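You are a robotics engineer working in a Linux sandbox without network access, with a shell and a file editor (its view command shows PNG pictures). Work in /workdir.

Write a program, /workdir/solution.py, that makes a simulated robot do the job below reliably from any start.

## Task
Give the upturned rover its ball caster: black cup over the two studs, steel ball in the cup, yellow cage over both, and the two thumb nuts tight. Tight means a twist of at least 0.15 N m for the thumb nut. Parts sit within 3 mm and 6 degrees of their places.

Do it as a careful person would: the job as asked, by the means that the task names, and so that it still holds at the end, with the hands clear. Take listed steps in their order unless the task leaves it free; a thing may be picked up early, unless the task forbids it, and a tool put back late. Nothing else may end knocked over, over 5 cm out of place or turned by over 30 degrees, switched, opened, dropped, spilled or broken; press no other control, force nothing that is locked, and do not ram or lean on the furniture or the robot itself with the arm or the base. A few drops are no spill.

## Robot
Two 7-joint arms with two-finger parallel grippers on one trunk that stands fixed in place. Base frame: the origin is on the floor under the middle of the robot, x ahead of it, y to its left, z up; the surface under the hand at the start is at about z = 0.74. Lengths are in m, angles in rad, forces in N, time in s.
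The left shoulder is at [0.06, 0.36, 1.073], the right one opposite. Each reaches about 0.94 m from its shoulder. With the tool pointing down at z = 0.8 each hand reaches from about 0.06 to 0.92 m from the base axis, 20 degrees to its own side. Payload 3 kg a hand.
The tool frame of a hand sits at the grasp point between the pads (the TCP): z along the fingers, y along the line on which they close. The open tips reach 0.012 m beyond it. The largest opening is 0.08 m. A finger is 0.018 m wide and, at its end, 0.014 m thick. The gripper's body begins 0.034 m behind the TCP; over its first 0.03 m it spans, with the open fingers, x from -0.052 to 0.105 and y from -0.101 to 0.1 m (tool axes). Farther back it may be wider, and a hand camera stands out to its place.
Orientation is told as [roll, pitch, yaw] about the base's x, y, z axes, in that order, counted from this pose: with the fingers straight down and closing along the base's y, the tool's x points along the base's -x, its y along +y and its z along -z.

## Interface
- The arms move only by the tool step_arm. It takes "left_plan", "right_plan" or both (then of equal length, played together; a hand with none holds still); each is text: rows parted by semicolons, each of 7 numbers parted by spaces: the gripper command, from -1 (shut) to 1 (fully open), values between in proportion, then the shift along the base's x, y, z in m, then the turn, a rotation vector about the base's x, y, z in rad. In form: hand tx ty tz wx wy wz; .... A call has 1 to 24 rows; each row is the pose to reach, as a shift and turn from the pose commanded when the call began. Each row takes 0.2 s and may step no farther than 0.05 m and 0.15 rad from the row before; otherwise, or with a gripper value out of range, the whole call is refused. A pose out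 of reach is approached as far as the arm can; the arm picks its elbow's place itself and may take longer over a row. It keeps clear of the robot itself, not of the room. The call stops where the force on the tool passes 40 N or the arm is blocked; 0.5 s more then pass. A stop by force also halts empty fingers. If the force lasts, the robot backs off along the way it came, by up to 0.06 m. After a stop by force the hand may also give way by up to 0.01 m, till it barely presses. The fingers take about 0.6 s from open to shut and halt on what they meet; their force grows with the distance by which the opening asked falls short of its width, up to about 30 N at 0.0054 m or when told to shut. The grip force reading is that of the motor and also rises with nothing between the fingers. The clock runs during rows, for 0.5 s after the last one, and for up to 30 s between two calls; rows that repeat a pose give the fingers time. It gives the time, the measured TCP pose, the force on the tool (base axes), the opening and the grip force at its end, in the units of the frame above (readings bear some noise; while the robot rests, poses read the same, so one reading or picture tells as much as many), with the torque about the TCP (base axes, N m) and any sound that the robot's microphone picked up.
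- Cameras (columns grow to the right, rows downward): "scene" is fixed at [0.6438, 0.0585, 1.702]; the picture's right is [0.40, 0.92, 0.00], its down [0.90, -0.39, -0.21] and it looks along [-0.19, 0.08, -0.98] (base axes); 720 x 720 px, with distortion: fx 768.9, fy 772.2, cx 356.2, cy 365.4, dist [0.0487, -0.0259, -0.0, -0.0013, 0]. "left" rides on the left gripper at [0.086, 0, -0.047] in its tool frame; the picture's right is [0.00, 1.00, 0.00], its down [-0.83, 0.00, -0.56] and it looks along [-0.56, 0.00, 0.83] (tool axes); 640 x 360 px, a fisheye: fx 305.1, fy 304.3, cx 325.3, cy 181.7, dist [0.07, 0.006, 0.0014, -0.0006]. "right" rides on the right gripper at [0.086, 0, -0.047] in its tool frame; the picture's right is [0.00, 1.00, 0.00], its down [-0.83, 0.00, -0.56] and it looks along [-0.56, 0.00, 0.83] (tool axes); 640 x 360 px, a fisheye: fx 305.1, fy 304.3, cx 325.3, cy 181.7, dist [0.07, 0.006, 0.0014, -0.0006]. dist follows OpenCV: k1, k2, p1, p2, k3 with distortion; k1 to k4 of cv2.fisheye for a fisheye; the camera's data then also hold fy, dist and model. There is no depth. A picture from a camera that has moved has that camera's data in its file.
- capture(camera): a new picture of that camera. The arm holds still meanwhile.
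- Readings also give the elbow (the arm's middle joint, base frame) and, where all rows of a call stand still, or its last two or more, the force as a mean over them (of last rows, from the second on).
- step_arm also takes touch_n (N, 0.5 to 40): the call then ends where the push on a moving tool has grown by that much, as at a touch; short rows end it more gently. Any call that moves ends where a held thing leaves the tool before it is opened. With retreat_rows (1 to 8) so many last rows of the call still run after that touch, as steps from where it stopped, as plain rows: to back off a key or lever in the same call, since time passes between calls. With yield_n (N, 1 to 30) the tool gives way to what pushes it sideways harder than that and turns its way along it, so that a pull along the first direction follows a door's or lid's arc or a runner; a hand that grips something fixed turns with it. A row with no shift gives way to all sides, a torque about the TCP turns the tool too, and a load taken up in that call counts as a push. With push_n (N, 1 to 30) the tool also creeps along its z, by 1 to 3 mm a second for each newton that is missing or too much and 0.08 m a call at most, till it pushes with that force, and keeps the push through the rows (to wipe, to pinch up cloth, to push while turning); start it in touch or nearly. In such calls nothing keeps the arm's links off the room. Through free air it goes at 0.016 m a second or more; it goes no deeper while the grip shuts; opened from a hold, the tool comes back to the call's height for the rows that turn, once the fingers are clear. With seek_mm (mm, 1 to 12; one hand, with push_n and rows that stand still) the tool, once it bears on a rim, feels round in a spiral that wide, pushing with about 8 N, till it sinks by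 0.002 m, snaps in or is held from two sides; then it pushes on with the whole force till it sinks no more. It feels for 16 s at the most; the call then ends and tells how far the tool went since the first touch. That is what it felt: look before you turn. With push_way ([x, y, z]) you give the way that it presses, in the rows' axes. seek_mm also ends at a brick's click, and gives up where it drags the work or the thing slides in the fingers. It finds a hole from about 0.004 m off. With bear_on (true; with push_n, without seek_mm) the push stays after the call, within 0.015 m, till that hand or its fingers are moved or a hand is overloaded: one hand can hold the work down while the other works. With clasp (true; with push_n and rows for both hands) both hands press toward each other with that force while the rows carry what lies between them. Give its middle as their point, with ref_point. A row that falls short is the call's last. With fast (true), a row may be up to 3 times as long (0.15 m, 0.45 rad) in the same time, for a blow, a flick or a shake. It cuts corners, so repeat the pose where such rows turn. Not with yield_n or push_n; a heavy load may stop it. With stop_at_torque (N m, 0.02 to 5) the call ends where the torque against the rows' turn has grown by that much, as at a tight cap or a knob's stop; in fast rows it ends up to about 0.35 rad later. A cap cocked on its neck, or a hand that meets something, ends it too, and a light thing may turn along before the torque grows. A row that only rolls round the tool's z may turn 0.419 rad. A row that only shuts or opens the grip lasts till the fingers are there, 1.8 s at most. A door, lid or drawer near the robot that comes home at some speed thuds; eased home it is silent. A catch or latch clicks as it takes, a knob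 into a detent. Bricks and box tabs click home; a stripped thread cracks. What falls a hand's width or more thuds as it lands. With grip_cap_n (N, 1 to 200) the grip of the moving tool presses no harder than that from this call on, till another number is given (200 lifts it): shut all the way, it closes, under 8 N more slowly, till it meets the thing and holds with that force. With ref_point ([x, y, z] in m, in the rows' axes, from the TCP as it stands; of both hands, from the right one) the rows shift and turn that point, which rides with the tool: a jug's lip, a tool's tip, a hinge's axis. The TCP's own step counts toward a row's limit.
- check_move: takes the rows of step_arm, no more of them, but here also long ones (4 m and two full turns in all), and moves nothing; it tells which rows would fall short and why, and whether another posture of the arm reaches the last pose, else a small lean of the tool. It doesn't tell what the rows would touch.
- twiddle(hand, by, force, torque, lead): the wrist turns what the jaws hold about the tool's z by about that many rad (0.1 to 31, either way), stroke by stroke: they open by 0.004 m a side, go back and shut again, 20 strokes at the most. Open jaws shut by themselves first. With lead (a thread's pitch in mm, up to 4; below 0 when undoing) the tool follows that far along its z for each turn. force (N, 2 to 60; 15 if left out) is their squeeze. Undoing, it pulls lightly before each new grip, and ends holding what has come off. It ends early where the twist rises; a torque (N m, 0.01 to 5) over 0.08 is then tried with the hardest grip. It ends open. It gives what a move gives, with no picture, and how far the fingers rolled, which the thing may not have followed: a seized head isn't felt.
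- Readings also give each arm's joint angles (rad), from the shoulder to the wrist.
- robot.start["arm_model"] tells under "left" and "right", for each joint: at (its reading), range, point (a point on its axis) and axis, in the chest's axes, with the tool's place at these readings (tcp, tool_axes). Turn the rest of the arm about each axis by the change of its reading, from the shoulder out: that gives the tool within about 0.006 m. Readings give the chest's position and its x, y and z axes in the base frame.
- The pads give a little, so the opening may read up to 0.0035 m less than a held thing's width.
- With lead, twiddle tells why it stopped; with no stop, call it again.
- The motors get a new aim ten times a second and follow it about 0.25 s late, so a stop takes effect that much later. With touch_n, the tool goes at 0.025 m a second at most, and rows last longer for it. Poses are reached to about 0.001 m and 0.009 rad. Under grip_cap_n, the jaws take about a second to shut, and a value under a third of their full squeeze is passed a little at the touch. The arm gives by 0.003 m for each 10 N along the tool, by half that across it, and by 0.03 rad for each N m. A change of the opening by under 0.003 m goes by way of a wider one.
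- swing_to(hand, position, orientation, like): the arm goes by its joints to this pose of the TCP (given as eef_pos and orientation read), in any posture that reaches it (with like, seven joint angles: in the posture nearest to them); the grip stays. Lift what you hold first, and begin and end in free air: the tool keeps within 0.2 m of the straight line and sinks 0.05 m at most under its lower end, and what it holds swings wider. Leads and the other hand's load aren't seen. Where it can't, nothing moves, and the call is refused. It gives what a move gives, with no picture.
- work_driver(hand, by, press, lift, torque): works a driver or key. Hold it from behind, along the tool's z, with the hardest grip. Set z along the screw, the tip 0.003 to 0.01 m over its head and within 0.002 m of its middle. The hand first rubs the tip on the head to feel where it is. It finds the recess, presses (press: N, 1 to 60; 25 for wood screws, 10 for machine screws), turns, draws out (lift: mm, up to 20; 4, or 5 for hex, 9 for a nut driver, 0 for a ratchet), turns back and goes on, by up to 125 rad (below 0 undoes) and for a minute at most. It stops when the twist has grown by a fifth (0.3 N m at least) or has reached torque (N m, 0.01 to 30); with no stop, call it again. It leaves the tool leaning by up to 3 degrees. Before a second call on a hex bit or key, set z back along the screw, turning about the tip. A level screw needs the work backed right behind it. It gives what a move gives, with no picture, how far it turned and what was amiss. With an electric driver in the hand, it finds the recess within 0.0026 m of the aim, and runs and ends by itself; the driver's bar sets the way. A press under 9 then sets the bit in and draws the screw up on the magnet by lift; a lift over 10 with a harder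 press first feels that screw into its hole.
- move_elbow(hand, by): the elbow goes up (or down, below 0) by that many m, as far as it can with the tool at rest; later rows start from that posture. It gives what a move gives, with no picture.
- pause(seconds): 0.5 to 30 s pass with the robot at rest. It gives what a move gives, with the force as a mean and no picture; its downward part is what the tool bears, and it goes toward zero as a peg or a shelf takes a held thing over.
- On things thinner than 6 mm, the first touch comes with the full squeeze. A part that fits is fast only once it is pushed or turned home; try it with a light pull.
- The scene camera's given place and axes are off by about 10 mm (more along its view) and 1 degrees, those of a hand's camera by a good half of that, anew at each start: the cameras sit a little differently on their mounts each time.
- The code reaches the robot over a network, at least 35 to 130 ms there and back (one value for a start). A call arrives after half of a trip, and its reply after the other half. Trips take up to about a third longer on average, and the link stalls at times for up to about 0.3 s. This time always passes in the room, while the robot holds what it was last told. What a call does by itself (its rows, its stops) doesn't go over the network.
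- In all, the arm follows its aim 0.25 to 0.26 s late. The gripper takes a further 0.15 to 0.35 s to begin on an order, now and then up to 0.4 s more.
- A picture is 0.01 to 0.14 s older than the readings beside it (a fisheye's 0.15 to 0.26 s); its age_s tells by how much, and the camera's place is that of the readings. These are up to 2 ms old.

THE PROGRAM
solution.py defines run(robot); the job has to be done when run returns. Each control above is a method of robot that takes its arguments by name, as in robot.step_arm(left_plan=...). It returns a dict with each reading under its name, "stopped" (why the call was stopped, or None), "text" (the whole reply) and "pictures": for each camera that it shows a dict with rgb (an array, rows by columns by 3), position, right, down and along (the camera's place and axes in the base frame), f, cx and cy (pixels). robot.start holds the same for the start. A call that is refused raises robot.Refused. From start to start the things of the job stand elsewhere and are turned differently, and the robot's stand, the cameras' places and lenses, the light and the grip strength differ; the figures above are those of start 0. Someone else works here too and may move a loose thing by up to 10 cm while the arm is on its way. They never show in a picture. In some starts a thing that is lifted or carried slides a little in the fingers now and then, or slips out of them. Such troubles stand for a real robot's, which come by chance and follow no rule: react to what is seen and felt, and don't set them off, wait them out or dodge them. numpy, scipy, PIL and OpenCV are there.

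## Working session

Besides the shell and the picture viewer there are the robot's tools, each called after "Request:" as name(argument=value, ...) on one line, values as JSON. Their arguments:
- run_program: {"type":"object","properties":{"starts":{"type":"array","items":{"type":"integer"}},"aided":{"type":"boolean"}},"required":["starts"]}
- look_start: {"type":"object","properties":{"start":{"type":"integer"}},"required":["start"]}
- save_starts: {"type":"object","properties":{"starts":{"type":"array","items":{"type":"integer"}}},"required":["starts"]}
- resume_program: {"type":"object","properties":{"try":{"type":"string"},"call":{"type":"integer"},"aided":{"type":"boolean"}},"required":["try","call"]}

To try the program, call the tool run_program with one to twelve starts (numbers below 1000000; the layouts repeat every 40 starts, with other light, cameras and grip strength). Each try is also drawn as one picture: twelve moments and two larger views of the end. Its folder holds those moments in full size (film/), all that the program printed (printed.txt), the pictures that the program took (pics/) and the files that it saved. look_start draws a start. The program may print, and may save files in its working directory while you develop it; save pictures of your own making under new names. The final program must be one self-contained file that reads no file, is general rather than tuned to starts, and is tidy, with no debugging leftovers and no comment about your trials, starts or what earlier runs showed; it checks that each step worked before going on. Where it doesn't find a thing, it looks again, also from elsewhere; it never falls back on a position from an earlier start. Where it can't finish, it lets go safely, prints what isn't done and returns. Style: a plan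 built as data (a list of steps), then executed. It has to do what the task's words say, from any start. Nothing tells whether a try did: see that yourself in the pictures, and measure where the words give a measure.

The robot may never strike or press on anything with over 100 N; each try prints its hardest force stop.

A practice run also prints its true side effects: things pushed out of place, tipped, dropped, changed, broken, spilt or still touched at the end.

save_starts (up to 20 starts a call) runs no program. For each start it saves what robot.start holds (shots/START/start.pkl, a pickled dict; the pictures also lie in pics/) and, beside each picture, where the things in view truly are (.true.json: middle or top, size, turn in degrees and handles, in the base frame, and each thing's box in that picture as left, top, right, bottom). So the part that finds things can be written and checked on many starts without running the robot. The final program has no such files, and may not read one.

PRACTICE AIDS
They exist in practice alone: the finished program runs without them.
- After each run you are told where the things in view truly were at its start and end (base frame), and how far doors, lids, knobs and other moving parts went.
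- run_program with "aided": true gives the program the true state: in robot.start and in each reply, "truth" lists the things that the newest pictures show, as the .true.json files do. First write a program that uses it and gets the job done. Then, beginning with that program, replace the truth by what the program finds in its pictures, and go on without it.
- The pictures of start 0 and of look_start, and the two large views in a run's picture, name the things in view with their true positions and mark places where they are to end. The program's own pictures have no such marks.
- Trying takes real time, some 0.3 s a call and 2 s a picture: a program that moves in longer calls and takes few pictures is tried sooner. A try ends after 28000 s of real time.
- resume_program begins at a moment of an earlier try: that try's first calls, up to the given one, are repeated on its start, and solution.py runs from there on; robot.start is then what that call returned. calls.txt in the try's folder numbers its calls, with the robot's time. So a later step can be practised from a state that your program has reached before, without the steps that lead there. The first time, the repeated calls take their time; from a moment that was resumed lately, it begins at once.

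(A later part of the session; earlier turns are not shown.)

```bash
cd /workdir && cat dev/src/d_hand.py dev/src/e_choose.py
```

```text
# ---------------------------------------------------------------- moving a hand

ROW_SHIFT, ROW_TURN, ROW_ROLL, MOST_ROWS = 0.035, 0.14, 0.4, 20
TRAVEL_Z = 0.88
SHUT = 0.0
WIDTH_TOLERANCE = 0.004
HANGING_FORCE = 3.5

# The wrist lies this far up the tool and off its axis, and the arm holds it this far at most.
WRIST_HEIGHT, WRIST_OFFSET, ARM_LENGTH = 0.22, 0.088, 0.718
LEAST_SPARE_REACH = 0.008
WRIST_MIDDLE, WRIST_RANGE = 0.8, 2.6
CAMERA_PLACE, CAMERA_TILT = np.array([-0.086, 0.0, 0.047]), 0.594


class Hand:
    """One arm with its gripper and camera."""

    def __init__(self, robot, name):
        self.robot, self.name = robot, name
        self.side = 1 if name == "left" else -1
        self.readings = robot.start
        self.aim = self.pose
        self.opening = FULL_OPENING
        self.mount = Mount()
        self.held = None
        self.held_width = None
        self.grip = None
        self.put_back_at = None

    def reading(self, key):
        return self.readings[f"{self.name}_{key}"]

    @property
    def pose(self):
        return Pose(self.reading("eef_pos"),
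                    Rotation.from_euler("xyz", self.reading("orientation")).as_matrix())

    @property
    def width(self):
        return self.reading("grip_width")

    def holds(self, width):
        return abs(self.width - width) < WIDTH_TOLERANCE

    def outward(self, point):
        return bearing(point - SHOULDER[self.name])

    def spare_reach(self, points, up=UP):
        """How much farther the arm could stretch with its grasp point at these points."""
        span = points + WRIST_HEIGHT * up - SHOULDER[self.name]
        along = span @ up
        across = np.linalg.norm(span - np.multiply.outer(along, up), axis=-1)
        return ARM_LENGTH - np.hypot(across - WRIST_OFFSET, along)

    def wrist_turn(self, pose):
        """How far the last joint is from the middle of its range."""
        return wrap(pose.yaw - self.outward(pose.origin) + self.side * WRIST_MIDDLE)

    def reaches(self, pose, sweep=0.0):
        return (self.spare_reach(pose.origin, pose.axes[:, 2]) > LEAST_SPARE_REACH
                and abs(self.wrist_turn(pose)) + sweep < WRIST_RANGE)

    def within_reach(self, pose, spare):
        """The pose, drawn toward the shoulder as far as needed."""
        lack = max(0.0, spare - self.spare_reach(pose.origin, pose.axes[:, 2]))
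        return pose.shifted(-lack * heading(self.outward(pose.origin)))

    def path(self, goal, row_shift, row_turn):
        """Poses from the present aim to the goal, turning the way that the wrist can."""
        ends = []
        for pose in (self.aim, goal):
            yaw = self.outward(pose.origin) - self.side * WRIST_MIDDLE + self.wrist_turn(pose)
            ends.append(np.array([*pose.origin, yaw,
                                  *rotation_vector(rotation(-yaw * UP) @ pose.axes)]))
        change = ends[1] - ends[0]
        count = int(max(np.linalg.norm(change[:3]) / row_shift,
                        (abs(change[3]) + np.linalg.norm(change[4:])) / row_turn)) + 1
        return [self.within_reach(Pose(way[:3], rotation(way[3] * UP) @ rotation(way[4:])), 0.004)
                for way in np.linspace(*ends, count + 1)[1:]]

    def play(self, rows, **options):
        """Run rows of (opening, pose) and tell why they were stopped, if they were."""
        numbers = [[2 * opening / FULL_OPENING - 1, *(pose.origin - self.aim.origin),
                    *rotation_vector(pose.axes @ self.aim.axes.T)] for opening, pose in rows]
        plan = ";".join(" ".join(f"{number:.5f}" for number in row) for row in numbers)
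        self.readings = self.robot.step_arm(**{f"{self.name}_plan": plan}, **options)
        self.opening, self.aim = rows[-1]
        if self.readings["stopped"]:
            self.aim = self.pose
        if self.held and not self.holds(self.held_width):
            raise Setback(f"the {self.held.kind} slipped out")
        return self.readings["stopped"]

    def follow(self, goal, row_shift=ROW_SHIFT, row_turn=ROW_TURN, **options):
        rows = [(self.opening, pose) for pose in self.path(goal, row_shift, row_turn)]
        for first in range(0, len(rows), MOST_ROWS):
            stopped = self.play(rows[first:first + MOST_ROWS], **options)
            if stopped:
                return stopped
        return None

    def misses(self, goal, shift, turn):
        return (np.linalg.norm(self.pose.origin - goal.origin) > shift
                or np.linalg.norm(rotation_vector(self.pose.axes @ goal.axes.T)) > turn)

    def move(self, goal):
        """Go through free air."""
        for _ in range(3):
            stopped = self.follow(goal)
            if stopped:
                raise Setback(f"the {self.name} hand was stopped: {stopped}")
            if not self.misses(goal, 0.006, 0.05):
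                return
            self.settle()
            if not self.misses(goal, 0.006, 0.05):
                return
            self.aim = self.pose
        raise Setback(f"the {self.name} hand does not get to its goal")

    def feel(self, goal, force=4.0):
        """Go slowly, and tell whether a touch ended the move."""
        return bool(self.follow(goal, row_shift=0.005, touch_n=force))

    def touch(self, goal, force=4.0):
        """Creep toward something that is expected in the way, and tell whether it was met."""
        return bool(self.follow(goal, row_shift=0.002, touch_n=force))

    def settle(self):
        self.readings = self.robot.pause(seconds=0.5)
        self.aim = self.aim.nudged(0.5 * np.concatenate(
            [self.aim.to_local(self.pose.origin),
             rotation_vector(self.aim.axes.T @ self.pose.axes)]))

    def home_in(self, goal):
        """Trim the hand's pose onto a goal that is close by."""
        for _ in range(4):
            self.settle()
            if not self.misses(goal, 0.0006, 0.008):
                return
            self.move(goal)

    def is_low(self):
        return self.aim.origin[2] < TRAVEL_Z - 0.02

    def is_caught(self):
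        """Lift the held part a little; if something hangs on it, lower it again."""
        start = self.aim
        self.follow(start.shifted(0.012 * UP))
        if self.reading("force")[2] > -HANGING_FORCE:
            return False
        self.follow(start)
        return True

    def rise(self):
        if self.is_low():
            if self.held and self.is_caught():
                raise Setback(f"the {self.held.kind} is caught")
            self.move(Pose(at_height(self.aim.origin, TRAVEL_Z), self.aim.axes))

    def travel(self, goal):
        self.rise()
        if self.misses(goal, 0.002, 0.02):
            self.move(goal)

    def set_opening(self, opening):
        self.play([(opening, self.aim)])

    def look(self):
        self.settle()
        picture = self.robot.capture(camera=self.name)["pictures"][self.name]
        return View(picture, self.mount).without(self.pose, finger_solids(self.width))

    def vantage(self, point, height, turn=0.0, leans=(0.4, 0.2, 0.0)):
        """A pose that has the point in mid-picture, from as nearly above as the arm allows."""
        yaw = self.outward(point) + turn
        for lean in leans:
            eye = point + height * (UP - np.tan(CAMERA_TILT - lean - 0.08) * heading(yaw))
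            pose = Pose.turned(eye, yaw, lean) @ Pose(-CAMERA_PLACE)
            pose = Pose(at_height(pose.origin, max(pose.origin[2], TRAVEL_Z)), pose.axes)
            if self.spare_reach(pose.origin, pose.axes[:, 2]) > 0.02:
                break
        return self.within_reach(pose, 0.02)

    def park(self):
        self.travel(Pose([0.38, 0.42 * self.side, 1.08]))


# ---------------------------------------------------------------- choosing grasps and places

# The height of the grasp point over a part's underside, and the part's width there.
Hold = namedtuple("Hold", "height width")
HOLDS = {"cup": Hold(0.020, 2 * BOSS["cup"].radius), "cage": Hold(0.023, 2 * BOSS["cage"].radius),
         "ball": Hold(0.018, 2 * BALL_RADIUS), "nut": Hold(0.014, 2 * NUT_RADIUS)}
FINGER_PLAY = 0.011
LEANS = (0.0, 0.2, -0.2, 0.4, -0.32, 0.55)
RIGHTING_ROLL = 0.9
PALM_POINTS = np.concatenate([solid_points(solid, 0.008) for solid in PALM])

# Costs count the millimetres by which a hand lacks its margin from other things.
HAND_MARGIN = 0.006
RELAY_COST, DECK_COST = 3.5, 6.0

Grasp = namedtuple("Grasp", "cost hand pose direct")


def grasp_pose(part, turn, lean):
    """The hand round the part, raised so that a leaning fingertip comes no lower."""
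    pose = part.pose @ Pose.turned((HOLDS[part.kind].height - 0.006) * UP, turn, lean)
    rise = 0.0 if part.kind == "ball" else 0.009 * abs(np.sin(lean))
    return (pose @ Pose(0.006 * UP)).shifted(rise * UP)


class Surroundings:
    """What a hand has to keep clear of while it holds a part on the table."""

    def __init__(self, part, things, ground, span):
        self.kind, self.ground, self.span = part.kind, ground, span
        self.others = [thing for thing in things if thing is not part]
        fingers = finger_solids(HOLDS[part.kind].width + FINGER_PLAY)
        self.fingers = np.concatenate([solid_points(solid, 0.005) for solid in fingers])
        sole = fingers[0]._replace(half_x=0.011, half_y=0.010, top=fingers[0].bottom)
        self.tips = np.array([solid_points(sole, 0.002) * (1, side, 1) for side in (-1, 1)])

    def crowding(self, pose):
        fingers, palm = pose.to_world(self.fingers), pose.to_world(PALM_POINTS)
        points = np.concatenate([fingers, palm])
        gap = min([HAND_MARGIN] + [other.distance(points, with_space_below=True).min()
                                   for other in self.others
                                   if flat_distance(other.position, pose.origin) < 0.33])
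        tips = self.ground.under(pose.to_world(self.tips)).mean(axis=1).max()
        palm_in_clutter = self.ground.under(palm - 0.003 * UP).sum()
        too_low = max(0.0, TABLE_Z + 0.025 - palm[:, 2].min())
        astray = max(0.0, self.span[0] - palm[:, 1].min(), palm[:, 1].max() - self.span[1])
        return (1000 * (HAND_MARGIN - gap) + 22 * tips + 1.2 * np.sqrt(palm_in_clutter)
                + 150 * too_low + 100 * astray)


def awkwardness(hand, pose):
    spare = hand.spare_reach(pose.origin, pose.axes[:, 2])
    return 80 * max(0.0, 0.025 - spare) + 0.15 * abs(wrap(pose.yaw - hand.outward(pose.origin)))


def best_grasp(part, hands, placers, surroundings, failed=(), relay_cost=RELAY_COST, leans=LEANS):
    """The cheapest way to pick the part up; it is direct if that hold can also fit the part."""
    grasps = []
    for lean in leans:
        for turn in YAWS:
            pose = grasp_pose(part, turn, lean)
            able = [hand for hand in hands if hand.reaches(pose)]
            if not able:
                continue
            cost = surroundings.crowding(pose) + 2.5 * abs(lean)
            if part.kind in PLATES:
                cost += 3.0 * min(abs(np.sin(turn)), 0.6)
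            for other in failed:
                cost += 3.0 * ramp(abs(pose.axes[:, 1] @ other.axes[:, 1]), 0.7, 1.0)
                cost += 3.0 * ramp(pose.axes[:, 0] @ other.axes[:, 0], 0.7, 1.0)
            for hand in able:
                direct = hand in placers and (lean == 0.0 or part.kind == "ball")
                relays = 0 if direct else 1 if hand in placers else 1.1
                grasps.append(Grasp(cost + awkwardness(hand, pose) + relay_cost * relays,
                                    hand, pose, direct))
    return min(grasps, key=lambda grasp: grasp.cost, default=None)


def best_righting_grasp(plate, hands, surroundings):
    """A grasp of the boss of a plate on its edge that leaves the hand room to roll it over."""
    boss = plate.pose.to_world((HOLDS[plate.kind].height + 0.002) * UP)
    poses = [Pose.turned(boss, bearing(plate.pose.axes[:, 2]) + turn, lean) @ Pose(0.006 * UP)
             for turn, lean in ((np.pi, -RIGHTING_ROLL / 3), (0.0, 2 * RIGHTING_ROLL / 3))]
    return min((Grasp(surroundings.crowding(pose) + awkwardness(hand, pose), hand, pose, False)
                for pose in poses for hand in hands if hand.reaches(pose)),
               key=lambda grasp: grasp.cost, default=None)


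def free_places(part, receiver, surroundings):
    """Some bare spots that bring the part within the receiving hand's reach, or nearer to it."""
    ground = surroundings.ground
    points = ground.grid.points(TABLE_Z + BOARD_HEIGHT / 2)[::4, ::4].reshape(-1, 3)
    spine = np.linspace(-0.05, 0.05, 5) if part.kind in PLATES else np.zeros(1)
    gap = np.min([other.distance(points, with_space_below=True)
                  for other in surroundings.others if other.kind in ("rover", "cage")], axis=0)
    spare = receiver.spare_reach(points + 0.015 * UP)
    cost = (400 * np.maximum(0.0, 0.02 - spare) + 40 * np.maximum(0.0, 0.08 - gap)
            + 60 * np.maximum(0.0, 0.06 - ground.grid.read(ground.inland, points))
            + 3 * np.linalg.norm(points - part.position, axis=1))
    cost[spare < min(LEAST_SPARE_REACH, receiver.spare_reach(part.position) + 0.03)] = np.inf
    places = [(DECK_COST, Pose(middle(other), other.pose.axes)) for other in surroundings.others
              if other.kind == "rover" and part.kind != "ball"]
    for yaw in YAWS[:12:2] if part.kind in PLATES else [0.0]:
        room = ground.grid.read(ground.room, points[:, None] + spine[:, None] * heading(yaw)).min(1)
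        costs = np.where(room > 0.027, cost + 150 * np.maximum(0.0, 0.04 - room), np.inf)
        for _ in range(8 if part.kind in PLATES else 30):
            best = costs.argmin()
            if np.isfinite(costs[best]):
                places.append((costs[best], Pose.turned(points[best], yaw)))
                costs[np.linalg.norm(points - points[best], axis=1) < 0.025] = np.inf
    return sorted(places, key=lambda place: place[0])


def best_set_down(part, grasp, receiver, surroundings):
    """The pose in which the grasping hand should leave the part for an easy, upright hold.

    A plate that lay on its side is left leaning on its lower edge, and sinks flat from there.
    """
    grip = grasp.pose.inverse() @ part.pose
    if part.on_its_side:
        edge = Pose([0.0, -PLATE_HALF_WIDTH, 0.0])
        grip = grip @ edge.nudged([0, 0, 0, RIGHTING_ROLL - part.pose.slant, 0, 0]) @ edge.inverse()
    best_cost, best_pose = np.inf, None
    for cost, place in free_places(part, receiver, surroundings):
        if cost >= best_cost:
            break
        poses = [place @ Pose.turned(np.zeros(3), turn) @ grip.inverse()
                 for turn in (YAWS[::12] if part.kind in PLATES else YAWS)]
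        options = [(surroundings.crowding(pose) + awkwardness(grasp.hand, pose), pose)
                   for pose in poses if grasp.hand.reaches(pose)]
        if options:
            giving, pose = min(options, key=lambda option: option[0])
            taking = best_grasp(Thing(part.kind, place), [receiver], [receiver], surroundings,
                                leans=[0.0])
            cost += giving + (taking.cost if taking else 2 * RELAY_COST)
            if cost < best_cost:
                best_cost, best_pose = cost, pose
    return best_pose


def best_tipping(nut, hands, surroundings):
    """A hand and its way from round a nut on its rim, along the nut's axis and slightly up."""
    centre = nut.pose.to_world(NUT_HEIGHT / 2 * UP)
    ground, options = surroundings.ground, []
    for way in (nut.pose.axes[:, 2], -nut.pose.axes[:, 2]):
        room = ground.grid.read(ground.room, centre + 0.02 * way)
        for turn in (np.pi / 2, -np.pi / 2):
            start = Pose.turned(centre + (FINGERTIP + 0.003) * UP, bearing(way) + turn)
            end = start.shifted(0.028 * way + 0.008 * UP)
            cost = surroundings.crowding(start) + surroundings.crowding(end) - 300 * min(room, 0.02)
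            options += [(cost + awkwardness(hand, start), hand, start, end)
                        for hand in hands if hand.reaches(start) and hand.reaches(end)]
    if not options:
        raise Setback("the nut stands on its rim out of reach")
    return min(options, key=lambda option: option[0])[1:]


def best_rover_shift(rover, hands, things, ground, away_from=None):
    """A short slide over bare table that leaves both studs within reach, and a part in the clear."""
    footprint = rover.pose.to_world(np.concatenate(
        [solid_points(solid._replace(bottom=-DECK_HEIGHT, top=-DECK_HEIGHT), 0.008)
         for solid in (DECK, *WHEELS)]))
    corners = rover.pose.to_world(solid_points(DECK, 0.2))
    studs = rover.pose.to_world([(x, 0.0, STUD_HEIGHT) for x in (-STUD_X, 0.0, STUD_X)])
    least_inland = min(0.0, ground.grid.read(ground.inland, corners).min())
    best_cost, best_shift = np.inf, None
    for shift in Grid.around(np.zeros(2), 0.14, 0.01).points(0.0).reshape(-1, 3):
        spare = np.max([hand.spare_reach(studs + shift) for hand in hands], axis=0).min()
        inland = ground.grid.read(ground.inland, corners + shift).min()
        if spare < LEAST_SPARE_REACH + 0.008 or inland < least_inland:
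            continue
        swept = np.concatenate([footprint + shift / 2, footprint + shift])
        swept = swept[rover.distance(swept, with_space_below=True) > 0.005]
        gap = min([1.0] + [thing.distance(swept).min(initial=1.0) for thing in things])
        cost = (30 * np.linalg.norm(shift) + 150 * max(0.0, 0.025 - spare)
                + 0.2 * ground.under(swept + 0.002 * UP).sum() + 30 * max(0.0, 0.06 - gap))
        if away_from:
            cost += 150 * max(0.0, 0.10 - away_from.distance(footprint + shift).min())
        if gap > 0.008 and cost < best_cost:
            best_cost, best_shift = cost, shift
    return best_shift
```

```bash
cd /workdir && sed -n 1,400p dev/src/f_job.py
```

```text
# ---------------------------------------------------------------- keeping track of things

SEARCH_AREA = np.array([0.38, -0.45]), np.array([1.05, 0.55])
SEARCH_POINTS = [(0.62, 0.05), (0.62, 0.30), (0.62, -0.22), (0.82, 0.22), (0.80, -0.10)]
PARTS = {"cup": 1, "ball": 1, "cage": 1, "nut": 2}
CLOSE_LOOK, WIDE_LOOK = 0.25, 0.36
MOVED_AT_MOST, SURVEY_ERROR = 0.14, 0.045

# The left hand's poses for calibrating its camera; those of the right hand are mirrored.
Look = namedtuple("Look", "turn aside height leans")
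CALIBRATION_LOOKS = [Look(0.0, 0.0, 0.27, (0.4, 0.2, 0.0)), Look(1.0, 0.09, 0.20, (0.3, 0.0)),
                     Look(0.0, -0.11, 0.24, (0.3, 0.0)), Look(-1.1, -0.09, 0.20, (0.3, 0.0)),
                     Look(-0.1, 0.0, 0.15, (0.0,))]

# Where each part belongs in the rover's frame; a nut, until it is turned, rests on its thread.
Place = namedtuple("Place", "kind origin")
BALL_SEAT, NUT_START, NUT_SEAT = 0.0197, 0.0175, 2 * PLATE_THICKNESS
PLACES = {"cup": Place("cup", (0.0, 0.0, 0.0)),
          "ball": Place("ball", (0.0, 0.0, BALL_SEAT)),
          "cage": Place("cage", (0.0, 0.0, PLATE_THICKNESS)),
          "first nut": Place("nut", (-STUD_X, 0.0, NUT_START)),
          "second nut": Place("nut", (STUD_X, 0.0, NUT_START))}


class Bench:
    """The hands, and what they have seen of the rover and the parts.

    A kind of part has strayed once one was lost; the place where that happened is kept.
    """

    def __init__(self, robot):
        self.robot = robot
        self.hands = [Hand(robot, "left"), Hand(robot, "right")]
        self.rover = None
        self.loose = []
        self.fitted = []
        self.strayed = {}
        self.mirages = []
        self.span = None
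        self.rover_shift = np.zeros(3)

    def place_pose(self, name):
        return self.rover.pose @ Pose(PLACES[name].origin)

    def things(self, but=None):
        fitted = [Thing(PLACES[name].kind, self.place_pose(name)) for name in self.fitted]
        return [thing for thing in (self.rover, *self.loose, *fitted) if thing and thing is not but]

    def nearest_hand(self, point):
        return max(self.hands, key=lambda hand: hand.spare_reach(point))

    def hands_for(self, name):
        point = self.place_pose(name).origin + HOLDS[PLACES[name].kind].height * UP
        return [hand for hand in self.hands if hand.spare_reach(point) > LEAST_SPARE_REACH + 0.002]

    def make_way_for(self, hand):
        for other in self.hands:
            if other is not hand:
                other.park()

    def take_up(self, hand):
        """Make this hand the working one."""
        self.make_way_for(hand)
        if not hand.mount.calibrated:
            self.calibrate(hand)

    def calibrate(self, hand):
        """Learn how the hand's camera sits from several views of the rover or of a plate."""
        plates = [part for part in self.loose if part.kind in PLATES - self.strayed.keys()]
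        target = max([self.rover, *plates],
                     key=lambda thing: hand.spare_reach(middle(thing))
                     + (0.12 if thing is self.rover else 0.0))
        others, height = self.things(but=target), target.position[2]
        views, apparent = [], []
        for look in CALIBRATION_LOOKS:
            turn = hand.side * look.turn
            left = heading(hand.outward(middle(target)) + turn + np.pi / 2)
            point = middle(target) + hand.side * look.aside * left
            hand.travel(hand.vantage(point, look.height, turn, look.leans))
            view = hand.look()
            pose = recognise(target, view, MOVED_AT_MOST, others, FREE)
            if pose:
                if flat_distance(pose.origin, target.position) > 0.03:
                    views, apparent = [], []
                target.pose = Pose.turned(at_height(pose.origin, height), pose.yaw)
                views.append(view)
                apparent.append(pose)
        if len(views) < 3:
            self.survey()
            raise Setback(f"the {hand.name} camera has too few views of the {target.kind}")
        result = fit(target, views, LEVEL if target is self.rover else UPRIGHT, others,
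                     apparent=apparent)
        if result.support < LEAST_SUPPORT[target.kind]:
            hand.mount.error = np.zeros(6)
            raise Setback(f"the {hand.name} camera's views of the {target.kind} disagree")
        target.pose, hand.mount.calibrated = result.pose, True

    def overviews(self, first_at=None):
        """The table from the scene camera, then from the hands at several places."""
        self.make_way_for(None)
        yield View(self.robot.capture(camera="scene")["pictures"]["scene"], Mount())
        for spot in SEARCH_POINTS if first_at is None else [first_at, *SEARCH_POINTS]:
            point = at_height(spot, TABLE_Z)
            hand = self.nearest_hand(point)
            self.make_way_for(hand)
            hand.travel(hand.vantage(point, WIDE_LOOK))
            yield hand.look()

    def new_sightings(self, kind, view):
        return new_sightings(kind, view, *SEARCH_AREA, self.things() + self.mirages,
                             kind in self.strayed)

    def on_deck(self, part):
        return part is not self.rover and part.position[2] > self.rover.position[2] - 0.01

    def recognise(self, thing, view, radius):
        return recognise(thing, view, radius, self.things(but=thing),
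                         LEVEL if thing is self.rover else UPRIGHT,
                         thing.kind in self.strayed or self.on_deck(thing))

    def survey(self):
        """Find roughly where the rover and the loose parts are."""
        for view in self.overviews():
            found = sightings("rover", view, *SEARCH_AREA)
            if found and found[0].score > (0.6 if self.strayed else 0.8):
                break
        else:
            raise Setback("the rover is nowhere to be seen")
        self.rover = Thing("rover", found[0].pose)
        fitted = [PLACES[name].kind for name in self.fitted]
        self.loose = []
        for kind, count in PARTS.items():
            found = self.new_sightings(kind, view)
            self.loose += [Thing(kind, seen.pose) for seen in found[:count - fitted.count(kind)]]
        if self.span is None:
            across = [thing.position[1] for thing in self.things()]
            self.span = min(across) - 0.2, max(across) + 0.125

    def examine(self, thing, hand):
        """Measure a thing from close by; the view, or None if the thing is not there."""
        self.take_up(hand)
        for _ in range(3):
            hand.travel(hand.vantage(middle(thing), CLOSE_LOOK))
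            view = hand.look()
            pose = self.recognise(thing, view, MOVED_AT_MOST)
            if pose is None:
                return None
            moved, thing.pose = flat_distance(pose.origin, thing.position), pose
            if moved < SURVEY_ERROR:
                return view
        return None

    def locate_rover(self, hand=None):
        for _ in range(2):
            if self.examine(self.rover, hand or self.nearest_hand(middle(self.rover))):
                return
            self.survey()
        raise Setback("the rover does not show from close by")

    def locate_part(self, kind, near, placers):
        """A loose part of this kind, measured from close by, and the view of it."""
        def examined(part):
            able = [hand for hand in placers if hand.spare_reach(part.position) > -0.02]
            return self.examine(part, self.nearest_hand(part.position) if len(able) != 1 else able[0])

        for part in sorted((part for part in self.loose if part.kind == kind),
                           key=lambda part: flat_distance(part.position, near)):
            view = examined(part)
            if view:
                return part, view
            self.loose = [other for other in self.loose if other is not part]
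        self.locate_rover()
        for overview in self.overviews(self.strayed.get(kind)):
            for sighting in self.new_sightings(kind, overview)[:3]:
                part = Thing(kind, sighting.pose)
                view = examined(part)
                if view:
                    self.loose.append(part)
                    return part, view
        self.strayed.setdefault(kind, near)
        self.mirages = []
        raise Setback(f"no {kind} is to be seen")

    def doubt(self, part):
        """A stray part that cannot be taken may be something else; look at the rest first."""
        if part.kind in self.strayed and part in self.loose:
            self.loose.remove(part)
            self.mirages.append(part)

    def rover_in(self, view):
        """The rover's pose in a view, if the view agrees with where it is believed to be."""
        result = fit(self.rover, [view], LEVEL, self.things(but=self.rover))
        agrees = (result.support >= LEAST_SUPPORT["rover"]
                  and flat_distance(result.pose.origin, self.rover.position) < 0.008)
        return result.pose if agrees else None

    def trim_rover(self, view):
        """Trim the rover's pose by a view from above its studs; tell whether it showed there."""
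        pose = self.rover_in(view)
        self.rover.pose = pose or self.rover.pose
        return pose is not None

    def ground(self, view, centre, measured=None):
        """Map the table in a view; parts that are not where they should show are forgotten."""
        for part in [part for part in self.loose if part is not measured]:
            around = part.position + 0.04 * heading(YAWS[::3])
            if flat_distance(part.position, centre) < 0.3 and view.shows(view.project(around)).all():
                pose = self.recognise(part, view, SURVEY_ERROR)
                if pose:
                    part.pose = pose
                else:
                    self.loose.remove(part)
        return Ground(view, centre, self.things(), measured)

    def wide_ground(self, hand, centre, measured=None):
        hand.travel(hand.vantage(at_height(centre, TABLE_Z), WIDE_LOOK))
        return self.ground(hand.look(), centre, measured)


# ---------------------------------------------------------------- picking and setting down

RELEASE_PLAY = 0.008
LAST_LOOK = 0.035
MEETING_POINT = np.array([0.55, 0.0, 1.0])


def shut_on(hand, part, grip):
    hand.set_opening(SHUT)
    if not hand.holds(HOLDS[part.kind].width):
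        raise Setback(f"the fingers shut to {1000 * hand.width:.0f} mm on the {part.kind}")
    hand.held, hand.held_width = part, HOLDS[part.kind].width
    hand.grip = grip.shifted([0.0, -grip.origin[1], 0.0])


def release(hand):
    """Open just enough to let go."""
    hand.held = None
    hand.set_opening(min(FULL_OPENING, hand.width + RELEASE_PLAY))


def pick(bench, part, grasp, first_view):
    hand, pose = grasp.hand, grasp.pose
    bench.take_up(hand)
    hand.rise()
    hand.opening = HOLDS[part.kind].width + FINGER_PLAY
    way_out = LAST_LOOK * (pose if part.on_its_side else part.pose).axes[:, 2]
    above = pose.shifted(way_out)
    hand.move(Pose(at_height(above.origin, max(TRAVEL_Z, above.origin[2] + 0.025)), above.axes))
    if hand.feel(above):
        raise Blocked(f"the hand touched something on its way down to the {part.kind}", pose)

    views = [first_view, hand.look()]
    spread = TUMBLED if part.kind in PLATES and part.kind in bench.strayed else UPRIGHT
    result = (fit_ball(part, views) if part.kind == "ball"
              else close_fit(part, views, spread, bench.things(but=part)))
    if (result.support < LEAST_SUPPORT[part.kind]
            or flat_distance(result.pose.origin, part.position) > 0.008):
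        raise Setback(f"the {part.kind} is not where it was")
    pose = result.pose @ part.pose.inverse() @ pose
    part.pose = result.pose if part.kind in PLATES else Pose.turned(result.pose.origin, pose.yaw)

    hand.move(pose.shifted(way_out))
    if hand.feel(pose):
        if hand.pose.origin[2] > pose.origin[2] + 0.003:
            raise Blocked(f"the hand touched something beside the {part.kind}", pose)
        hand.move(hand.aim.shifted(0.002 * UP))
    shut_on(hand, part, hand.pose.inverse() @ part.pose)
    bench.loose.remove(part)
    hand.put_back_at = hand.pose
    hand.rise()


def set_down(bench, hand, pose):
    """Lower the held part till the table bears it."""
    part = hand.held
    hand.travel(Pose(at_height(pose.origin, TRAVEL_Z), pose.axes))
    touched = (hand.feel(pose.shifted(0.012 * UP), force=3.0)
               or hand.touch(pose.shifted(-0.008 * UP), force=3.0))
    if not touched or hand.pose.origin[2] > pose.origin[2] + 0.012:
        raise Setback(f"the {part.kind} does not come to rest on the table")
    rest = hand.pose @ hand.grip
    part.pose = Pose.turned(rest.origin, rest.yaw)
    bench.loose.append(part)
    release(hand)
    hand.rise()


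def tip_over(bench, nut, surroundings):
    """Lay down a nut that stands on its rim, by a push with the inside of a finger."""
    hand, start, end = best_tipping(nut, bench.hands, surroundings)
    bench.take_up(hand)
    hand.rise()
    hand.opening = HOLDS["nut"].width + FINGER_PLAY
    hand.move(Pose(at_height(start.origin, TRAVEL_Z), start.axes))
    if hand.feel(start) or hand.feel(end):
        raise Setback("the hand touched something beside the nut on its rim")
    hand.rise()


def fetch(bench, name):
    """Get the part for this place into a hand that can fit it, by way of the table if need be."""
    kind, pickers, failed = PLACES[name].kind, list(bench.hands), []
    made_room, relay_cost = False, RELAY_COST
    for _ in range(7):
        placers = bench.hands_for(name)
        if not placers:
            raise Setback(f"neither hand reaches the place of the {name}")
        part, view = bench.locate_part(kind, bench.place_pose(name).origin, placers)
        if flat_distance(part.position, middle(bench.rover)) < 0.25 and not bench.rover_in(view):
            bench.locate_rover()
        ground = bench.ground(view, part.position, part)
        surroundings = Surroundings(part, bench.things(), ground, bench.span)
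        if not part.on_its_side:
            grasp = best_grasp(part, pickers, placers, surroundings, failed, relay_cost)
        elif kind in PLATES:
            grasp = best_righting_grasp(part, pickers, surroundings)
        else:
            tip_over(bench, part, surroundings)
            continue
        if grasp is None:
            raise Setback(f"no hand can bring the {kind} to the rover")
        gap = bench.rover.distance(grasp.pose.to_world(PALM_POINTS), with_space_below=True).min()
        if gap < 0.001 and not bench.on_deck(part) and not made_room:
            made_room = True
            slide_rover_clear(bench, part)
            continue
        if not grasp.direct:
            receiver = grasp.hand if grasp.hand in placers else placers[0]
            rest = plan_relay(bench, grasp.hand, part, grasp, receiver)
            if rest is None:
                pickers.remove(grasp.hand)
                continue
        try:
            pick(bench, part, grasp, view)
        except Blocked as blocked:
            print(f"  {blocked}; choosing another grasp")
            failed.append(blocked.pose)
            grasp.hand.rise()
            continue
        except Setback:
            bench.doubt(part)
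            raise
        if grasp.direct:
            return grasp.hand
        set_down(bench, grasp.hand, rest)
        failed, relay_cost = [], relay_cost + RELAY_COST
    raise Setback(f"no hand gets a good hold of the {kind}")


def plan_relay(bench, hand, part, grasp, receiver):
    """Look with a hand for a spot to leave the grasped part, for the receiver to take it up."""
    bench.take_up(hand)
    toward = heading(receiver.outward(part.position))
    lack = max(0.0, 0.08 - receiver.spare_reach(part.position))
    ground = bench.wide_ground(hand, part.position - lack * toward, part)
    surroundings = Surroundings(part, bench.things(), ground, bench.span)
    return best_set_down(part, grasp, receiver, surroundings)


def turn_over(bench, giver):
    """Pass the held nut to the other hand, which takes it from behind and lays it down."""
    nut = giver.held
    taker = next(hand for hand in bench.hands if hand is not giver)
    upright = Grasp(0.0, taker, grasp_pose(nut, 0.0, 0.0), direct=False)
    rest = plan_relay(bench, giver, nut, upright, giver)
    if rest is None:
        raise Setback("there is no free spot to lay the nut down")

    def facing(hand):
        return rotation([-hand.side * np.pi / 2, 0.0, 0.0]) @ rotation(np.pi / 4 * UP)

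    giver.travel(Pose(MEETING_POINT, facing(giver)))
    giver.settle()
    grip = Pose(-HOLDS["nut"].height * UP)
    meeting = Pose(giver.pose.to_world(giver.grip.origin), facing(taker))
    meeting = meeting @ Pose(-NUT_HEIGHT * UP) @ grip.inverse()
    taker.opening = HOLDS["nut"].width + FINGER_PLAY
    try:
        taker.travel(meeting @ Pose(0.1 * UP))
        taker.home_in(meeting @ Pose(0.035 * UP))
        if taker.feel(meeting):
            raise Setback("the hands touch before the nut is between them")
        shut_on(taker, nut, grip)
        taker.put_back_at = rest
        release(giver)
    finally:
        empty = giver if taker.held else taker
        empty.set_opening(HOLDS["nut"].width + FINGER_PLAY)
        empty.move(empty.aim @ Pose(0.1 * UP))
        empty.park()
    set_down(bench, taker, rest)


# ---------------------------------------------------------------- sliding the rover

def slide_rover(bench, shift):
    """Take the rover by a motor and slide it over the table."""
    options = []
    for hand in bench.hands:
        for motor in MOTORS:
```

```bash
cd /workdir && sed -n 401,800p dev/src/f_job.py; cat dev/build.sh
```

```text
            for turn in (0.0, np.pi):
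                hold = Pose.turned([motor.x, motor.y, MOTOR_HEIGHT - 0.003], turn)
                ends = [(bench.rover.pose @ hold).shifted(part * shift) for part in (0, 1)]
                if all(hand.reaches(end) for end in ends):
                    options.append((sum(awkwardness(hand, end) for end in ends), hand, hold))
    if not options:
        raise Setback("neither hand reaches the rover's motors")
    _, hand, hold = min(options, key=lambda option: option[0])
    bench.locate_rover(hand)
    pose = bench.rover.pose @ hold
    hand.opening = 2 * MOTOR_HALF_Y + FINGER_PLAY
    hand.move(Pose(at_height(pose.origin, TRAVEL_Z), pose.axes))
    if hand.feel(pose):
        raise Setback("the hand touched something on its way down to the motor")
    hand.set_opening(SHUT)
    if not hand.holds(2 * MOTOR_HALF_Y):
        raise Setback("the fingers missed the rover's motor")
    start, goal = hand.pose.origin, hand.pose.shifted(shift + 0.001 * UP)
    for _ in range(3):
        if not hand.feel(goal, force=25.0):
            break
    travelled = at_height(hand.pose.origin - start, 0.0)
    bench.rover_shift += travelled
    bench.rover.pose = bench.rover.pose.shifted(travelled)
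    release(hand)
    bench.locate_rover(hand)


def slide_rover_clear(bench, part=None):
    """Slide the rover to where both studs are within reach, and away from the part if given."""
    hand = bench.nearest_hand(middle(bench.rover))
    bench.take_up(hand)
    ground = bench.wide_ground(hand, middle(bench.rover))
    shift = best_rover_shift(bench.rover, bench.hands, bench.loose, ground, part)
    if shift is None:
        raise Setback("there is no room to slide the rover")
    if np.linalg.norm(shift) > 0.005:
        slide_rover(bench, shift)


def draw_rover_near(bench):
    for _ in range(3):
        if all(bench.hands_for(name) for name in PLACES):
            return
        slide_rover_clear(bench)
    raise Setback("the rover's studs stay out of reach")


def put_rover_back(bench):
    for _ in range(3):
        if np.linalg.norm(bench.rover_shift) < 0.012:
            return
        slide_rover(bench, -0.9 * bench.rover_shift)
    raise Setback("the rover does not slide back")


# ---------------------------------------------------------------- fitting the parts

SEATED = {"cup": 0.002, "cage": 0.002, "nut": 0.003, "ball": 0.010}
STROKE = 0.8


def fitting_pose(bench, hand, name, turn):
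    """The hand's pose that has the held part in its place."""
    return rolled(bench.place_pose(name), turn) @ hand.grip.inverse()


def fitting_turn(bench, hand, name):
    """The turn of the held part on the rover that suits the wrist and gives the best view."""
    kind = PLACES[name].kind
    turns = YAWS[::12] if kind != "ball" else YAWS[::6]
    side = -np.sign(PLACES[name].origin[0])
    best_view = bench.rover.pose.axes[:, 0] * side if kind == "nut" else bench.rover.pose.axes[:, 1]
    options = []
    for turn in turns:
        pose = fitting_pose(bench, hand, name, turn)
        if hand.reaches(pose, STROKE if kind == "nut" else 0.0):
            options.append((awkwardness(hand, pose) - pose.axes[:, 0] @ best_view, turn))
    if not options:
        raise Setback(f"the {hand.name} hand does not reach the place of the {name}")
    return min(options)[1]


def measure_grip(hand, view):
    """Find how the part sits in the fingers now."""
    kind = hand.held.kind
    if kind != "ball":
        result = fit_in_hand(Thing(kind, hand.pose @ hand.grip), view)
        if result.support >= LEAST_SUPPORT[kind]:
            hand.grip = hand.pose.inverse() @ result.pose


def line_up(bench, hand, name):
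    """Hover over the place, measure part and rover together, and give the hand's goal."""
    def goal():
        return fitting_pose(bench, hand, name, turn)

    for _ in range(4):
        turn = fitting_turn(bench, hand, name)
        hover = Pose(at_height(goal().origin, TRAVEL_Z), goal().axes)
        hand.travel(hover)
        view = hand.look()
        measure_grip(hand, view)
        if not bench.trim_rover(view.without(hand.pose @ hand.grip, SOLIDS[hand.held.kind])):
            if not bench.examine(bench.rover, hand):
                raise Setback("the rover is not where it was")
        elif not hand.misses(Pose(at_height(goal().origin, TRAVEL_Z), goal().axes), 0.006, 0.05):
            return goal()
    raise Setback(f"the {name} does not line up with the rover")


def press_home(hand, goal):
    """Press the held part down; where it stands on the studs, feel round for them."""
    kind = hand.held.kind

    def stands_high():
        return hand.pose.origin[2] > goal.origin[2] + SEATED[kind]

    beyond = goal.shifted(-(SEATED[kind] + 0.002) * UP)
    touched = hand.touch(beyond)
    if touched and kind != "ball":
        if stands_high():
            hand.touch(beyond, force=8.0)
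        if stands_high():
            hand.play([(SHUT, hand.aim)] * 2, push_n=8, seek_mm=3)
            hand.aim = hand.pose
    return touched


def seat(bench, hand, name):
    """Lower the held part onto its place."""
    kind, origin = PLACES[name]
    for _ in range(3):
        goal = line_up(bench, hand, name)
        clear = 0.005 + (SEATED[kind] if kind == "ball" else STUD_HEIGHT - origin[2])
        if not hand.feel(goal.shifted(clear * UP)):
            hand.home_in(goal.shifted(clear * UP))
            touched = press_home(hand, goal)
            height = hand.pose.origin[2] - goal.origin[2]
            if touched and abs(height) < SEATED[kind]:
                return
            if kind == "nut" and height < -SEATED[kind]:
                raise WrongWayUp(f"the {name} does not take the thread; turning it over")
        print(f"  the {name} stopped {1000 * (hand.pose.origin[2] - goal.origin[2]):.1f} mm "
              "from its seat; lining it up again")
        hand.rise()
    raise Setback(f"the {name} does not go down to its seat")


def shows_in_place(bench, hand, name):
    """Look down on the rover and tell whether the part is in its place."""
    kind = PLACES[name].kind
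    view = hand.look()
    if not bench.trim_rover(view):
        bench.locate_rover(hand)
        view = hand.look()
    place = bench.place_pose(name)
    if kind == "ball":
        return ball_shows_in_cup(view, place.origin)
    others = [thing for thing in bench.things() if thing.kind != kind]
    result = fit(Thing(kind, place), [view], LYING, others, reaches=(5, 3, 2, 2))
    return (result.support >= LEAST_SUPPORT[kind] and result.pose.slant < 0.06
            and np.linalg.norm(result.pose.origin - place.origin) < 0.003
            and tinted_share(Thing(kind, place), view) > 0.25)


def fell_into_place(bench, name):
    """Whether a part that was lost is in its place; a nut, yellow on yellow, is felt for."""
    if PLACES[name].kind == "nut":
        return nut_gap(bench, *hover_over_stud(bench, name)) is not None
    hand = bench.hands_for(name)[0]
    bench.take_up(hand)
    hand.travel(hand.vantage(bench.place_pose(name).origin, 0.15))
    return shows_in_place(bench, hand, name)


def install(bench, name):
    """Fit a part and see that it is there; a nut is checked when it is turned."""
    kind = PLACES[name].kind
    if name in bench.fitted:
        return
    draw_rover_near(bench)
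    if kind in bench.strayed and fell_into_place(bench, name):
        bench.fitted.append(name)
        return
    hand = fetch(bench, name)
    if kind == "ball":
        centre = hand.grip.to_world(BALL_RADIUS * UP)
        hand.grip = Pose(centre - BALL_RADIUS * UP)
    try:
        seat(bench, hand, name)
    except WrongWayUp:
        turn_over(bench, hand)
        raise
    bench.fitted.append(name)
    release(hand)
    hand.rise()
    if kind != "nut" and not shows_in_place(bench, hand, name):
        bench.fitted.remove(name)
        bench.strayed[kind] = hand.pose.origin
        raise Setback(f"the {name} does not show in its place")


# ---------------------------------------------------------------- tightening the nuts

NUT_OPENING = 0.032
NUT_GRASP = NUT_SEAT + 0.0145
MOST_STROKES = 34
WANTED_TWIST, LEAST_TWIST = 0.25, 0.19


def twist(hand):
    return hand.reading("wrist_torque")[2]


def regrip(hand, pose):
    """Open, roll back to the pose and shut on the nut again."""
    back = hand.path(pose, ROW_SHIFT, ROW_ROLL)
    stopped = hand.play([(NUT_OPENING, hand.aim), *[(NUT_OPENING, way) for way in back],
                         (NUT_OPENING, pose), (SHUT, pose)])
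    if stopped or not hand.holds(2 * NUT_RADIUS):
        raise Setback(f"the fingers do not find the nut ({stopped or 'nothing in them'})")


def run_down(hand, centre):
    """Turn the nut stroke by stroke until it resists."""
    for _ in range(MOST_STROKES):
        regrip(hand, rolled(centre, STROKE))
        stopped = hand.follow(rolled(centre, -STROKE), row_turn=ROW_ROLL, stop_at_torque=0.15)
        if stopped or twist(hand) > 0.12:
            return
    raise Setback("the nut turns without getting tight")


def snug_up(hand, centre):
    """Turn on in small steps and give the twist that the nut then holds against."""
    regrip(hand, rolled(centre, STROKE - 0.1))
    twists = []
    for angle in np.arange(STROKE - 0.18, -STROKE, -0.08):
        hand.play([(SHUT, rolled(centre, angle))])
        twists.append(twist(hand))
        held = float(np.median(twists[-3:])) if len(twists) >= 3 else 0.0
        if held >= WANTED_TWIST:
            break
    return held


def hover_over_stud(bench, name):
    """Bring a hand over the stud; give it and the pose in which it would turn the nut."""
    hand = min(bench.hands_for(name), key=lambda hand: hand.aim.origin[2])
    bench.take_up(hand)
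    hand.rise()
    hand.grip, hand.opening = Pose([0.0, 0.0, NUT_START - NUT_GRASP]), NUT_OPENING
    for _ in range(2):
        turn = fitting_turn(bench, hand, name)
        pose = fitting_pose(bench, hand, name, turn)
        hand.move(Pose(at_height(pose.origin, TRAVEL_Z), pose.axes))
        if bench.trim_rover(hand.look()):
            return hand, fitting_pose(bench, hand, name, turn)
        bench.locate_rover(hand)
    raise Setback("the rover is not where it was")


def nut_gap(bench, hand, centre):
    """Feel with the fingertips how far a nut stands above the cage, if there is one."""
    top = bench.rover.position[2] + NUT_SEAT + NUT_HEIGHT + FINGERTIP
    hand.move(Pose(at_height(centre.origin, top + 0.014), centre.axes))
    hand.set_opening(0.012)
    touched = hand.touch(Pose(at_height(centre.origin, top - 0.004), centre.axes), force=3.0)
    gap = hand.pose.origin[2] - top
    hand.rise()
    return gap if touched else None


def tighten(bench, name):
    install(bench, name)
    draw_rover_near(bench)
    hand, centre = hover_over_stud(bench, name)
    for pose in (centre.shifted(0.025 * UP), centre):
        if hand.feel(pose):
            raise Setback(f"the hand touched something on its way down to the {name}")
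        hand.home_in(pose)
    centre = hand.aim
    hand.set_opening(SHUT)
    if hand.width < 2 * NUT_RADIUS - WIDTH_TOLERANCE:
        bench.fitted.remove(name)
        bench.strayed["nut"] = centre.origin
        raise Setback(f"the {name} is not on its stud")
    for _ in range(3):
        run_down(hand, centre)
        held = snug_up(hand, centre)
        if held >= LEAST_TWIST:
            break
    hand.set_opening(NUT_OPENING)
    hand.move(centre)
    gap = nut_gap(bench, hand, centre)
    if gap is None or gap > 0.002 or held < LEAST_TWIST:
        raise Setback(f"the {name} is not tight")
    print(f"  the {name} holds against {held:.2f} N m, {1000 * gap:.1f} mm above the cage")


# ---------------------------------------------------------------- the job

Step = namedtuple("Step", "what action arguments")
ATTEMPTS = 8


def find_things(bench):
    bench.survey()
    bench.locate_rover()


def clear_hands(bench):
    bench.make_way_for(None)


def make_plan():
    return [
        Step("find the rover and the parts", find_things, ()),
        Step("put the cup over the studs", install, ("cup",)),
        Step("put the ball in the cup", install, ("ball",)),
        Step("put the cage over both", install, ("cage",)),
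        Step("put the first nut on its stud", install, ("first nut",)),
        Step("tighten the first nut", tighten, ("first nut",)),
        Step("put the second nut on its stud", install, ("second nut",)),
        Step("tighten the second nut", tighten, ("second nut",)),
    ]


def make_ending():
    """What is done in any case, also when the job could not be finished."""
    return [
        Step("let go", let_go, ()),
        Step("leave the rover where it stood", put_rover_back, ()),
        Step("take the hands away", clear_hands, ()),
    ]


def let_go(bench):
    """Empty both hands without dropping anything, and raise them."""
    for hand in bench.hands:
        hand.settle()
        hand.aim = hand.pose
        part = hand.held
        if part and hand.holds(hand.held_width) and not (hand.is_low() and hand.is_caught()):
            set_down(bench, hand, hand.put_back_at)
        elif part:
            bench.strayed[part.kind], hand.held = hand.pose.origin, None
        if hand.opening == SHUT:
            release(hand)
        hand.rise()


def carry_out(bench, step):
    """Try a step till it has worked; tell whether it has."""
    print(step.what)
    for attempt in range(ATTEMPTS):
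        try:
            if attempt:
                let_go(bench)
            step.action(bench, *step.arguments)
            return True
        except (Setback, bench.robot.Refused) as setback:
            print(f"  {setback}")
    return False


def run(robot):
    bench = Bench(robot)
    left_to_do = make_plan()
    while left_to_do and carry_out(bench, left_to_do[0]):
        left_to_do.pop(0)
    left_to_do += [step for step in make_ending() if not carry_out(bench, step)]
    if left_to_do:
        print("Not done: " + "; ".join(step.what for step in left_to_do))
    else:
        print("The caster is fitted and both nuts are tight.")
#!/bin/bash
cd /workdir
cat dev/src/*.py > solution.py
[ "$1" = final ] || cat dev/debug.py >> solution.py
python3 -c "import ast;ast.parse(open('solution.py').read())" && wc -l solution.py
```

```bash
cd /workdir && ls -d */ && ls runs 2>/dev/null | tail -20; cat dev/debug.py; cat dev/lg.sh
```

```text
dev/
pics/
runs/
shots/
start0/
024_start20
024_start27
024_start38
024_start9
025_start11
025_start25
025_start26
025_start29
025_start30
025_start34
025_start35
025_start36
026_start34
027_start20
027_start33
027_start34
027_start35
028_start33
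028_start34
028_start35


# ======== dev wrapper
import sys as _sys, time as _time, builtins as _b
_logf=open('log.txt','w')
def _p(*a): _b.print(*a,file=_logf,flush=True)
def print(*a):
    _p(*a)
    if str(a[0]).startswith(('  ','Not done','The caster')): _b.print(*a)
np.set_printoptions(precision=4, suppress=True, linewidth=200)
_NAME={'rover':'upturned rover','cup':'caster cup','cage':'caster cage','nut':'thumb nut','ball':'steel ball'}
class _Spy:
    def __init__(s, robot):
        s._r=robot; s.start=robot.start; s.Refused=robot.Refused; s.n=0; s.t=0; s.truth=robot.start.get('truth') or []; s.log=open('calls_log.txt','w'); s.seen={}
    def __getattr__(s,k):
        f=getattr(s._r,k)
        def g(**kw):
            s.n+=1; r=f(**kw); s.t=r.get('t',s.t)
            if r.get('truth'): s.truth=r['truth']
            h='left' if 'left_plan' in kw else 'right' if 'right_plan' in kw else None
            extra=[l for l in r['text'].split('\n') if l and not l.startswith(('left_','right_','chest','t:')) and 'joints allow' not in l] if k!='capture' else ''
            o={a:b for a,b in kw.items() if not a.endswith('plan')}
            line=f"#{s.n} t={s.t} {k} {o} "
            if h: line+=f"{h} rows={kw[h+'_plan'].count(';')+1} p={r[h+'_eef_pos']} o={r[h+'_orientation']} F={r[h+'_force']} T={r[h+'_wrist_torque']} w={r[h+'_grip_width']} J={r[h+'_joint angles']} E={r[h+'_elbow']} "
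            s.log.write(line+str(extra)+'\n'); s.log.flush()
            if extra and not (r.get('stopped') and 'touch' in str(r['stopped']) and len(extra)==1): _p('    ',f'#{s.n} t={s.t}',str(extra)[:260])
            if k=='capture':
                for p in r['pictures'].values(): p['tag']=f"{int(s.t):03d}{kw['camera'][0]}"
            return r
        return g
_spy=None; _fits=[]
_fit=fit
def fit(thing,views,spread,others=(),**kw):
    r=_fit(thing,views,spread,others,**kw)
    if not _sys._getframe(1).f_code.co_name.startswith('<') and _sys._getframe(1).f_code.co_name not in ('best','fit_on_edge','fit_propped','fit_on_rim'): _note(thing,views,spread,others,kw,r,_sys._getframe(1).f_code.co_name,_sys._getframe(2).f_code.co_name)
    return r
def _wrapfit(name):
    f=globals()[name]
    def g(thing,view,others):
        r=f(thing,view,others); _note(thing,[view],UPRIGHT,others,{},r,name,'tilted'); return r
    globals()[name]=g
_wrapfit('fit_on_rim'); _wrapfit('fit_propped'); _wrapfit('fit_on_edge')
TILTED_FITS={k:tuple(globals()[f.__name__] for f in v) for k,v in TILTED_FITS.items()}
def _note(thing,views,spread,others,kw,r,who,who2):
    T=[t for t in _spy.truth if t['name']==_NAME[thing.kind] and 'foot_top_z' in t]; e=''
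    if T:
        def err(t):
            p=Pose.turned(t['centre'],np.radians(t.get('yaw',0)))
            o=at_height(p.to_world([0,-.056,0]),.79) if thing.kind=='rover' else at_height(p.origin,t['foot_top_z'][0])
            return (r.pose.origin-o)*1000
        e=' err '+str(np.round(min(map(err,T),key=np.linalg.norm),1))
    _p(f"      fit {who2}/{who} {thing.kind} {[v.lens.get('tag') for v in views]} sup {r.support:.2f} at {r.pose.origin} yaw {r.pose.yaw:.3f} sl {r.pose.slant:.3f} moved {np.round(1000*(r.pose.origin-thing.position),1)}{e}"+(f" mount {views[0].mount.error}" if 'apparent' in kw else ''))
    _fits.append(dict(who=who,who2=who2,kind=thing.kind,pose=(thing.pose.origin,thing.pose.axes),out=(r.pose.origin,r.pose.axes),sup=r.support,spread=spread,kw={k:v for k,v in kw.items() if k!='apparent'},
        others=[(o.kind,o.pose.origin,o.pose.axes) for o in others],truth=T,
        views=[(v.lens.get('tag'),np.array(v.lens['position']),v.mount.error.copy(),np.packbits(v.usable)) for v in views]))
    return r
_fb=fit_ball
def fit_ball(thing,views):
    r=_fb(thing,views)
    if len(views)>1:
        T=[t for t in _spy.truth if t['name']=='steel ball']
        _p(f"      ball {[v.lens.get('tag') for v in views]} sup {r.support:.2f} at {r.pose.origin} moved {np.round(1000*(r.pose.origin-thing.position),1)} err {T and np.round(1000*(r.pose.origin+BALL_RADIUS*UP-T[0]['centre']),1)}")
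    return r
_cf=close_fit
def close_fit(thing,views,spread,others=()):
    global fit
    keep,fit=fit,_fit
    try: r=_cf(thing,views,spread,others)
    finally: fit=keep
    _note(thing,views,spread,others,{},r,_sys._getframe(1).f_code.co_name,_sys._getframe(2).f_code.co_name); return r
_bg=best_grasp
def best_grasp(part,hands,placers,surroundings,*a,**kw):
    g=_bg(part,hands,placers,surroundings,*a,**kw)
    if g and len(hands)==2: _p(f"    grasp #{_spy.n} {part.kind} {g.hand.name} cost {g.cost:.1f} crowd {surroundings.crowding(g.pose):.1f} yaw {g.pose.yaw:.2f} lean {-np.arcsin(g.pose.axes[2,0]):.2f} direct {g.direct}")
    return g
_sd=best_set_down
def best_set_down(*a):
    p=_sd(*a); _p('    set down at',p and p.origin); return p
_rs=best_rover_shift
def best_rover_shift(*a):
    p=_rs(*a); _p('    rover shift',p); return p
_co=carry_out
def carry_out(bench,step):
    _p(f'== #{_spy.n} t={_spy.t}'); return _co(bench,step)
_run=run
def run(robot):
    global _spy
    import pickle,gzip
    _spy=_Spy(robot)
    try: _run(_spy)
    finally:
        pickle.dump(_fits,gzip.open('fits.pkl.gz','wb')); _p('end',_spy.n,_spy.t)
#!/bin/bash
# compact log
sed -e 's/the force on the tool changed by as much as was asked.*/touch/' -e 's/the commanded pose.*//' -e 's/ sl 0.000//' -e 's/  */ /g' /workdir/runs/$1/log.txt | grep -v 'ground/recognise\|calibrate/recognise' | cut -c1-${2:-170}
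```

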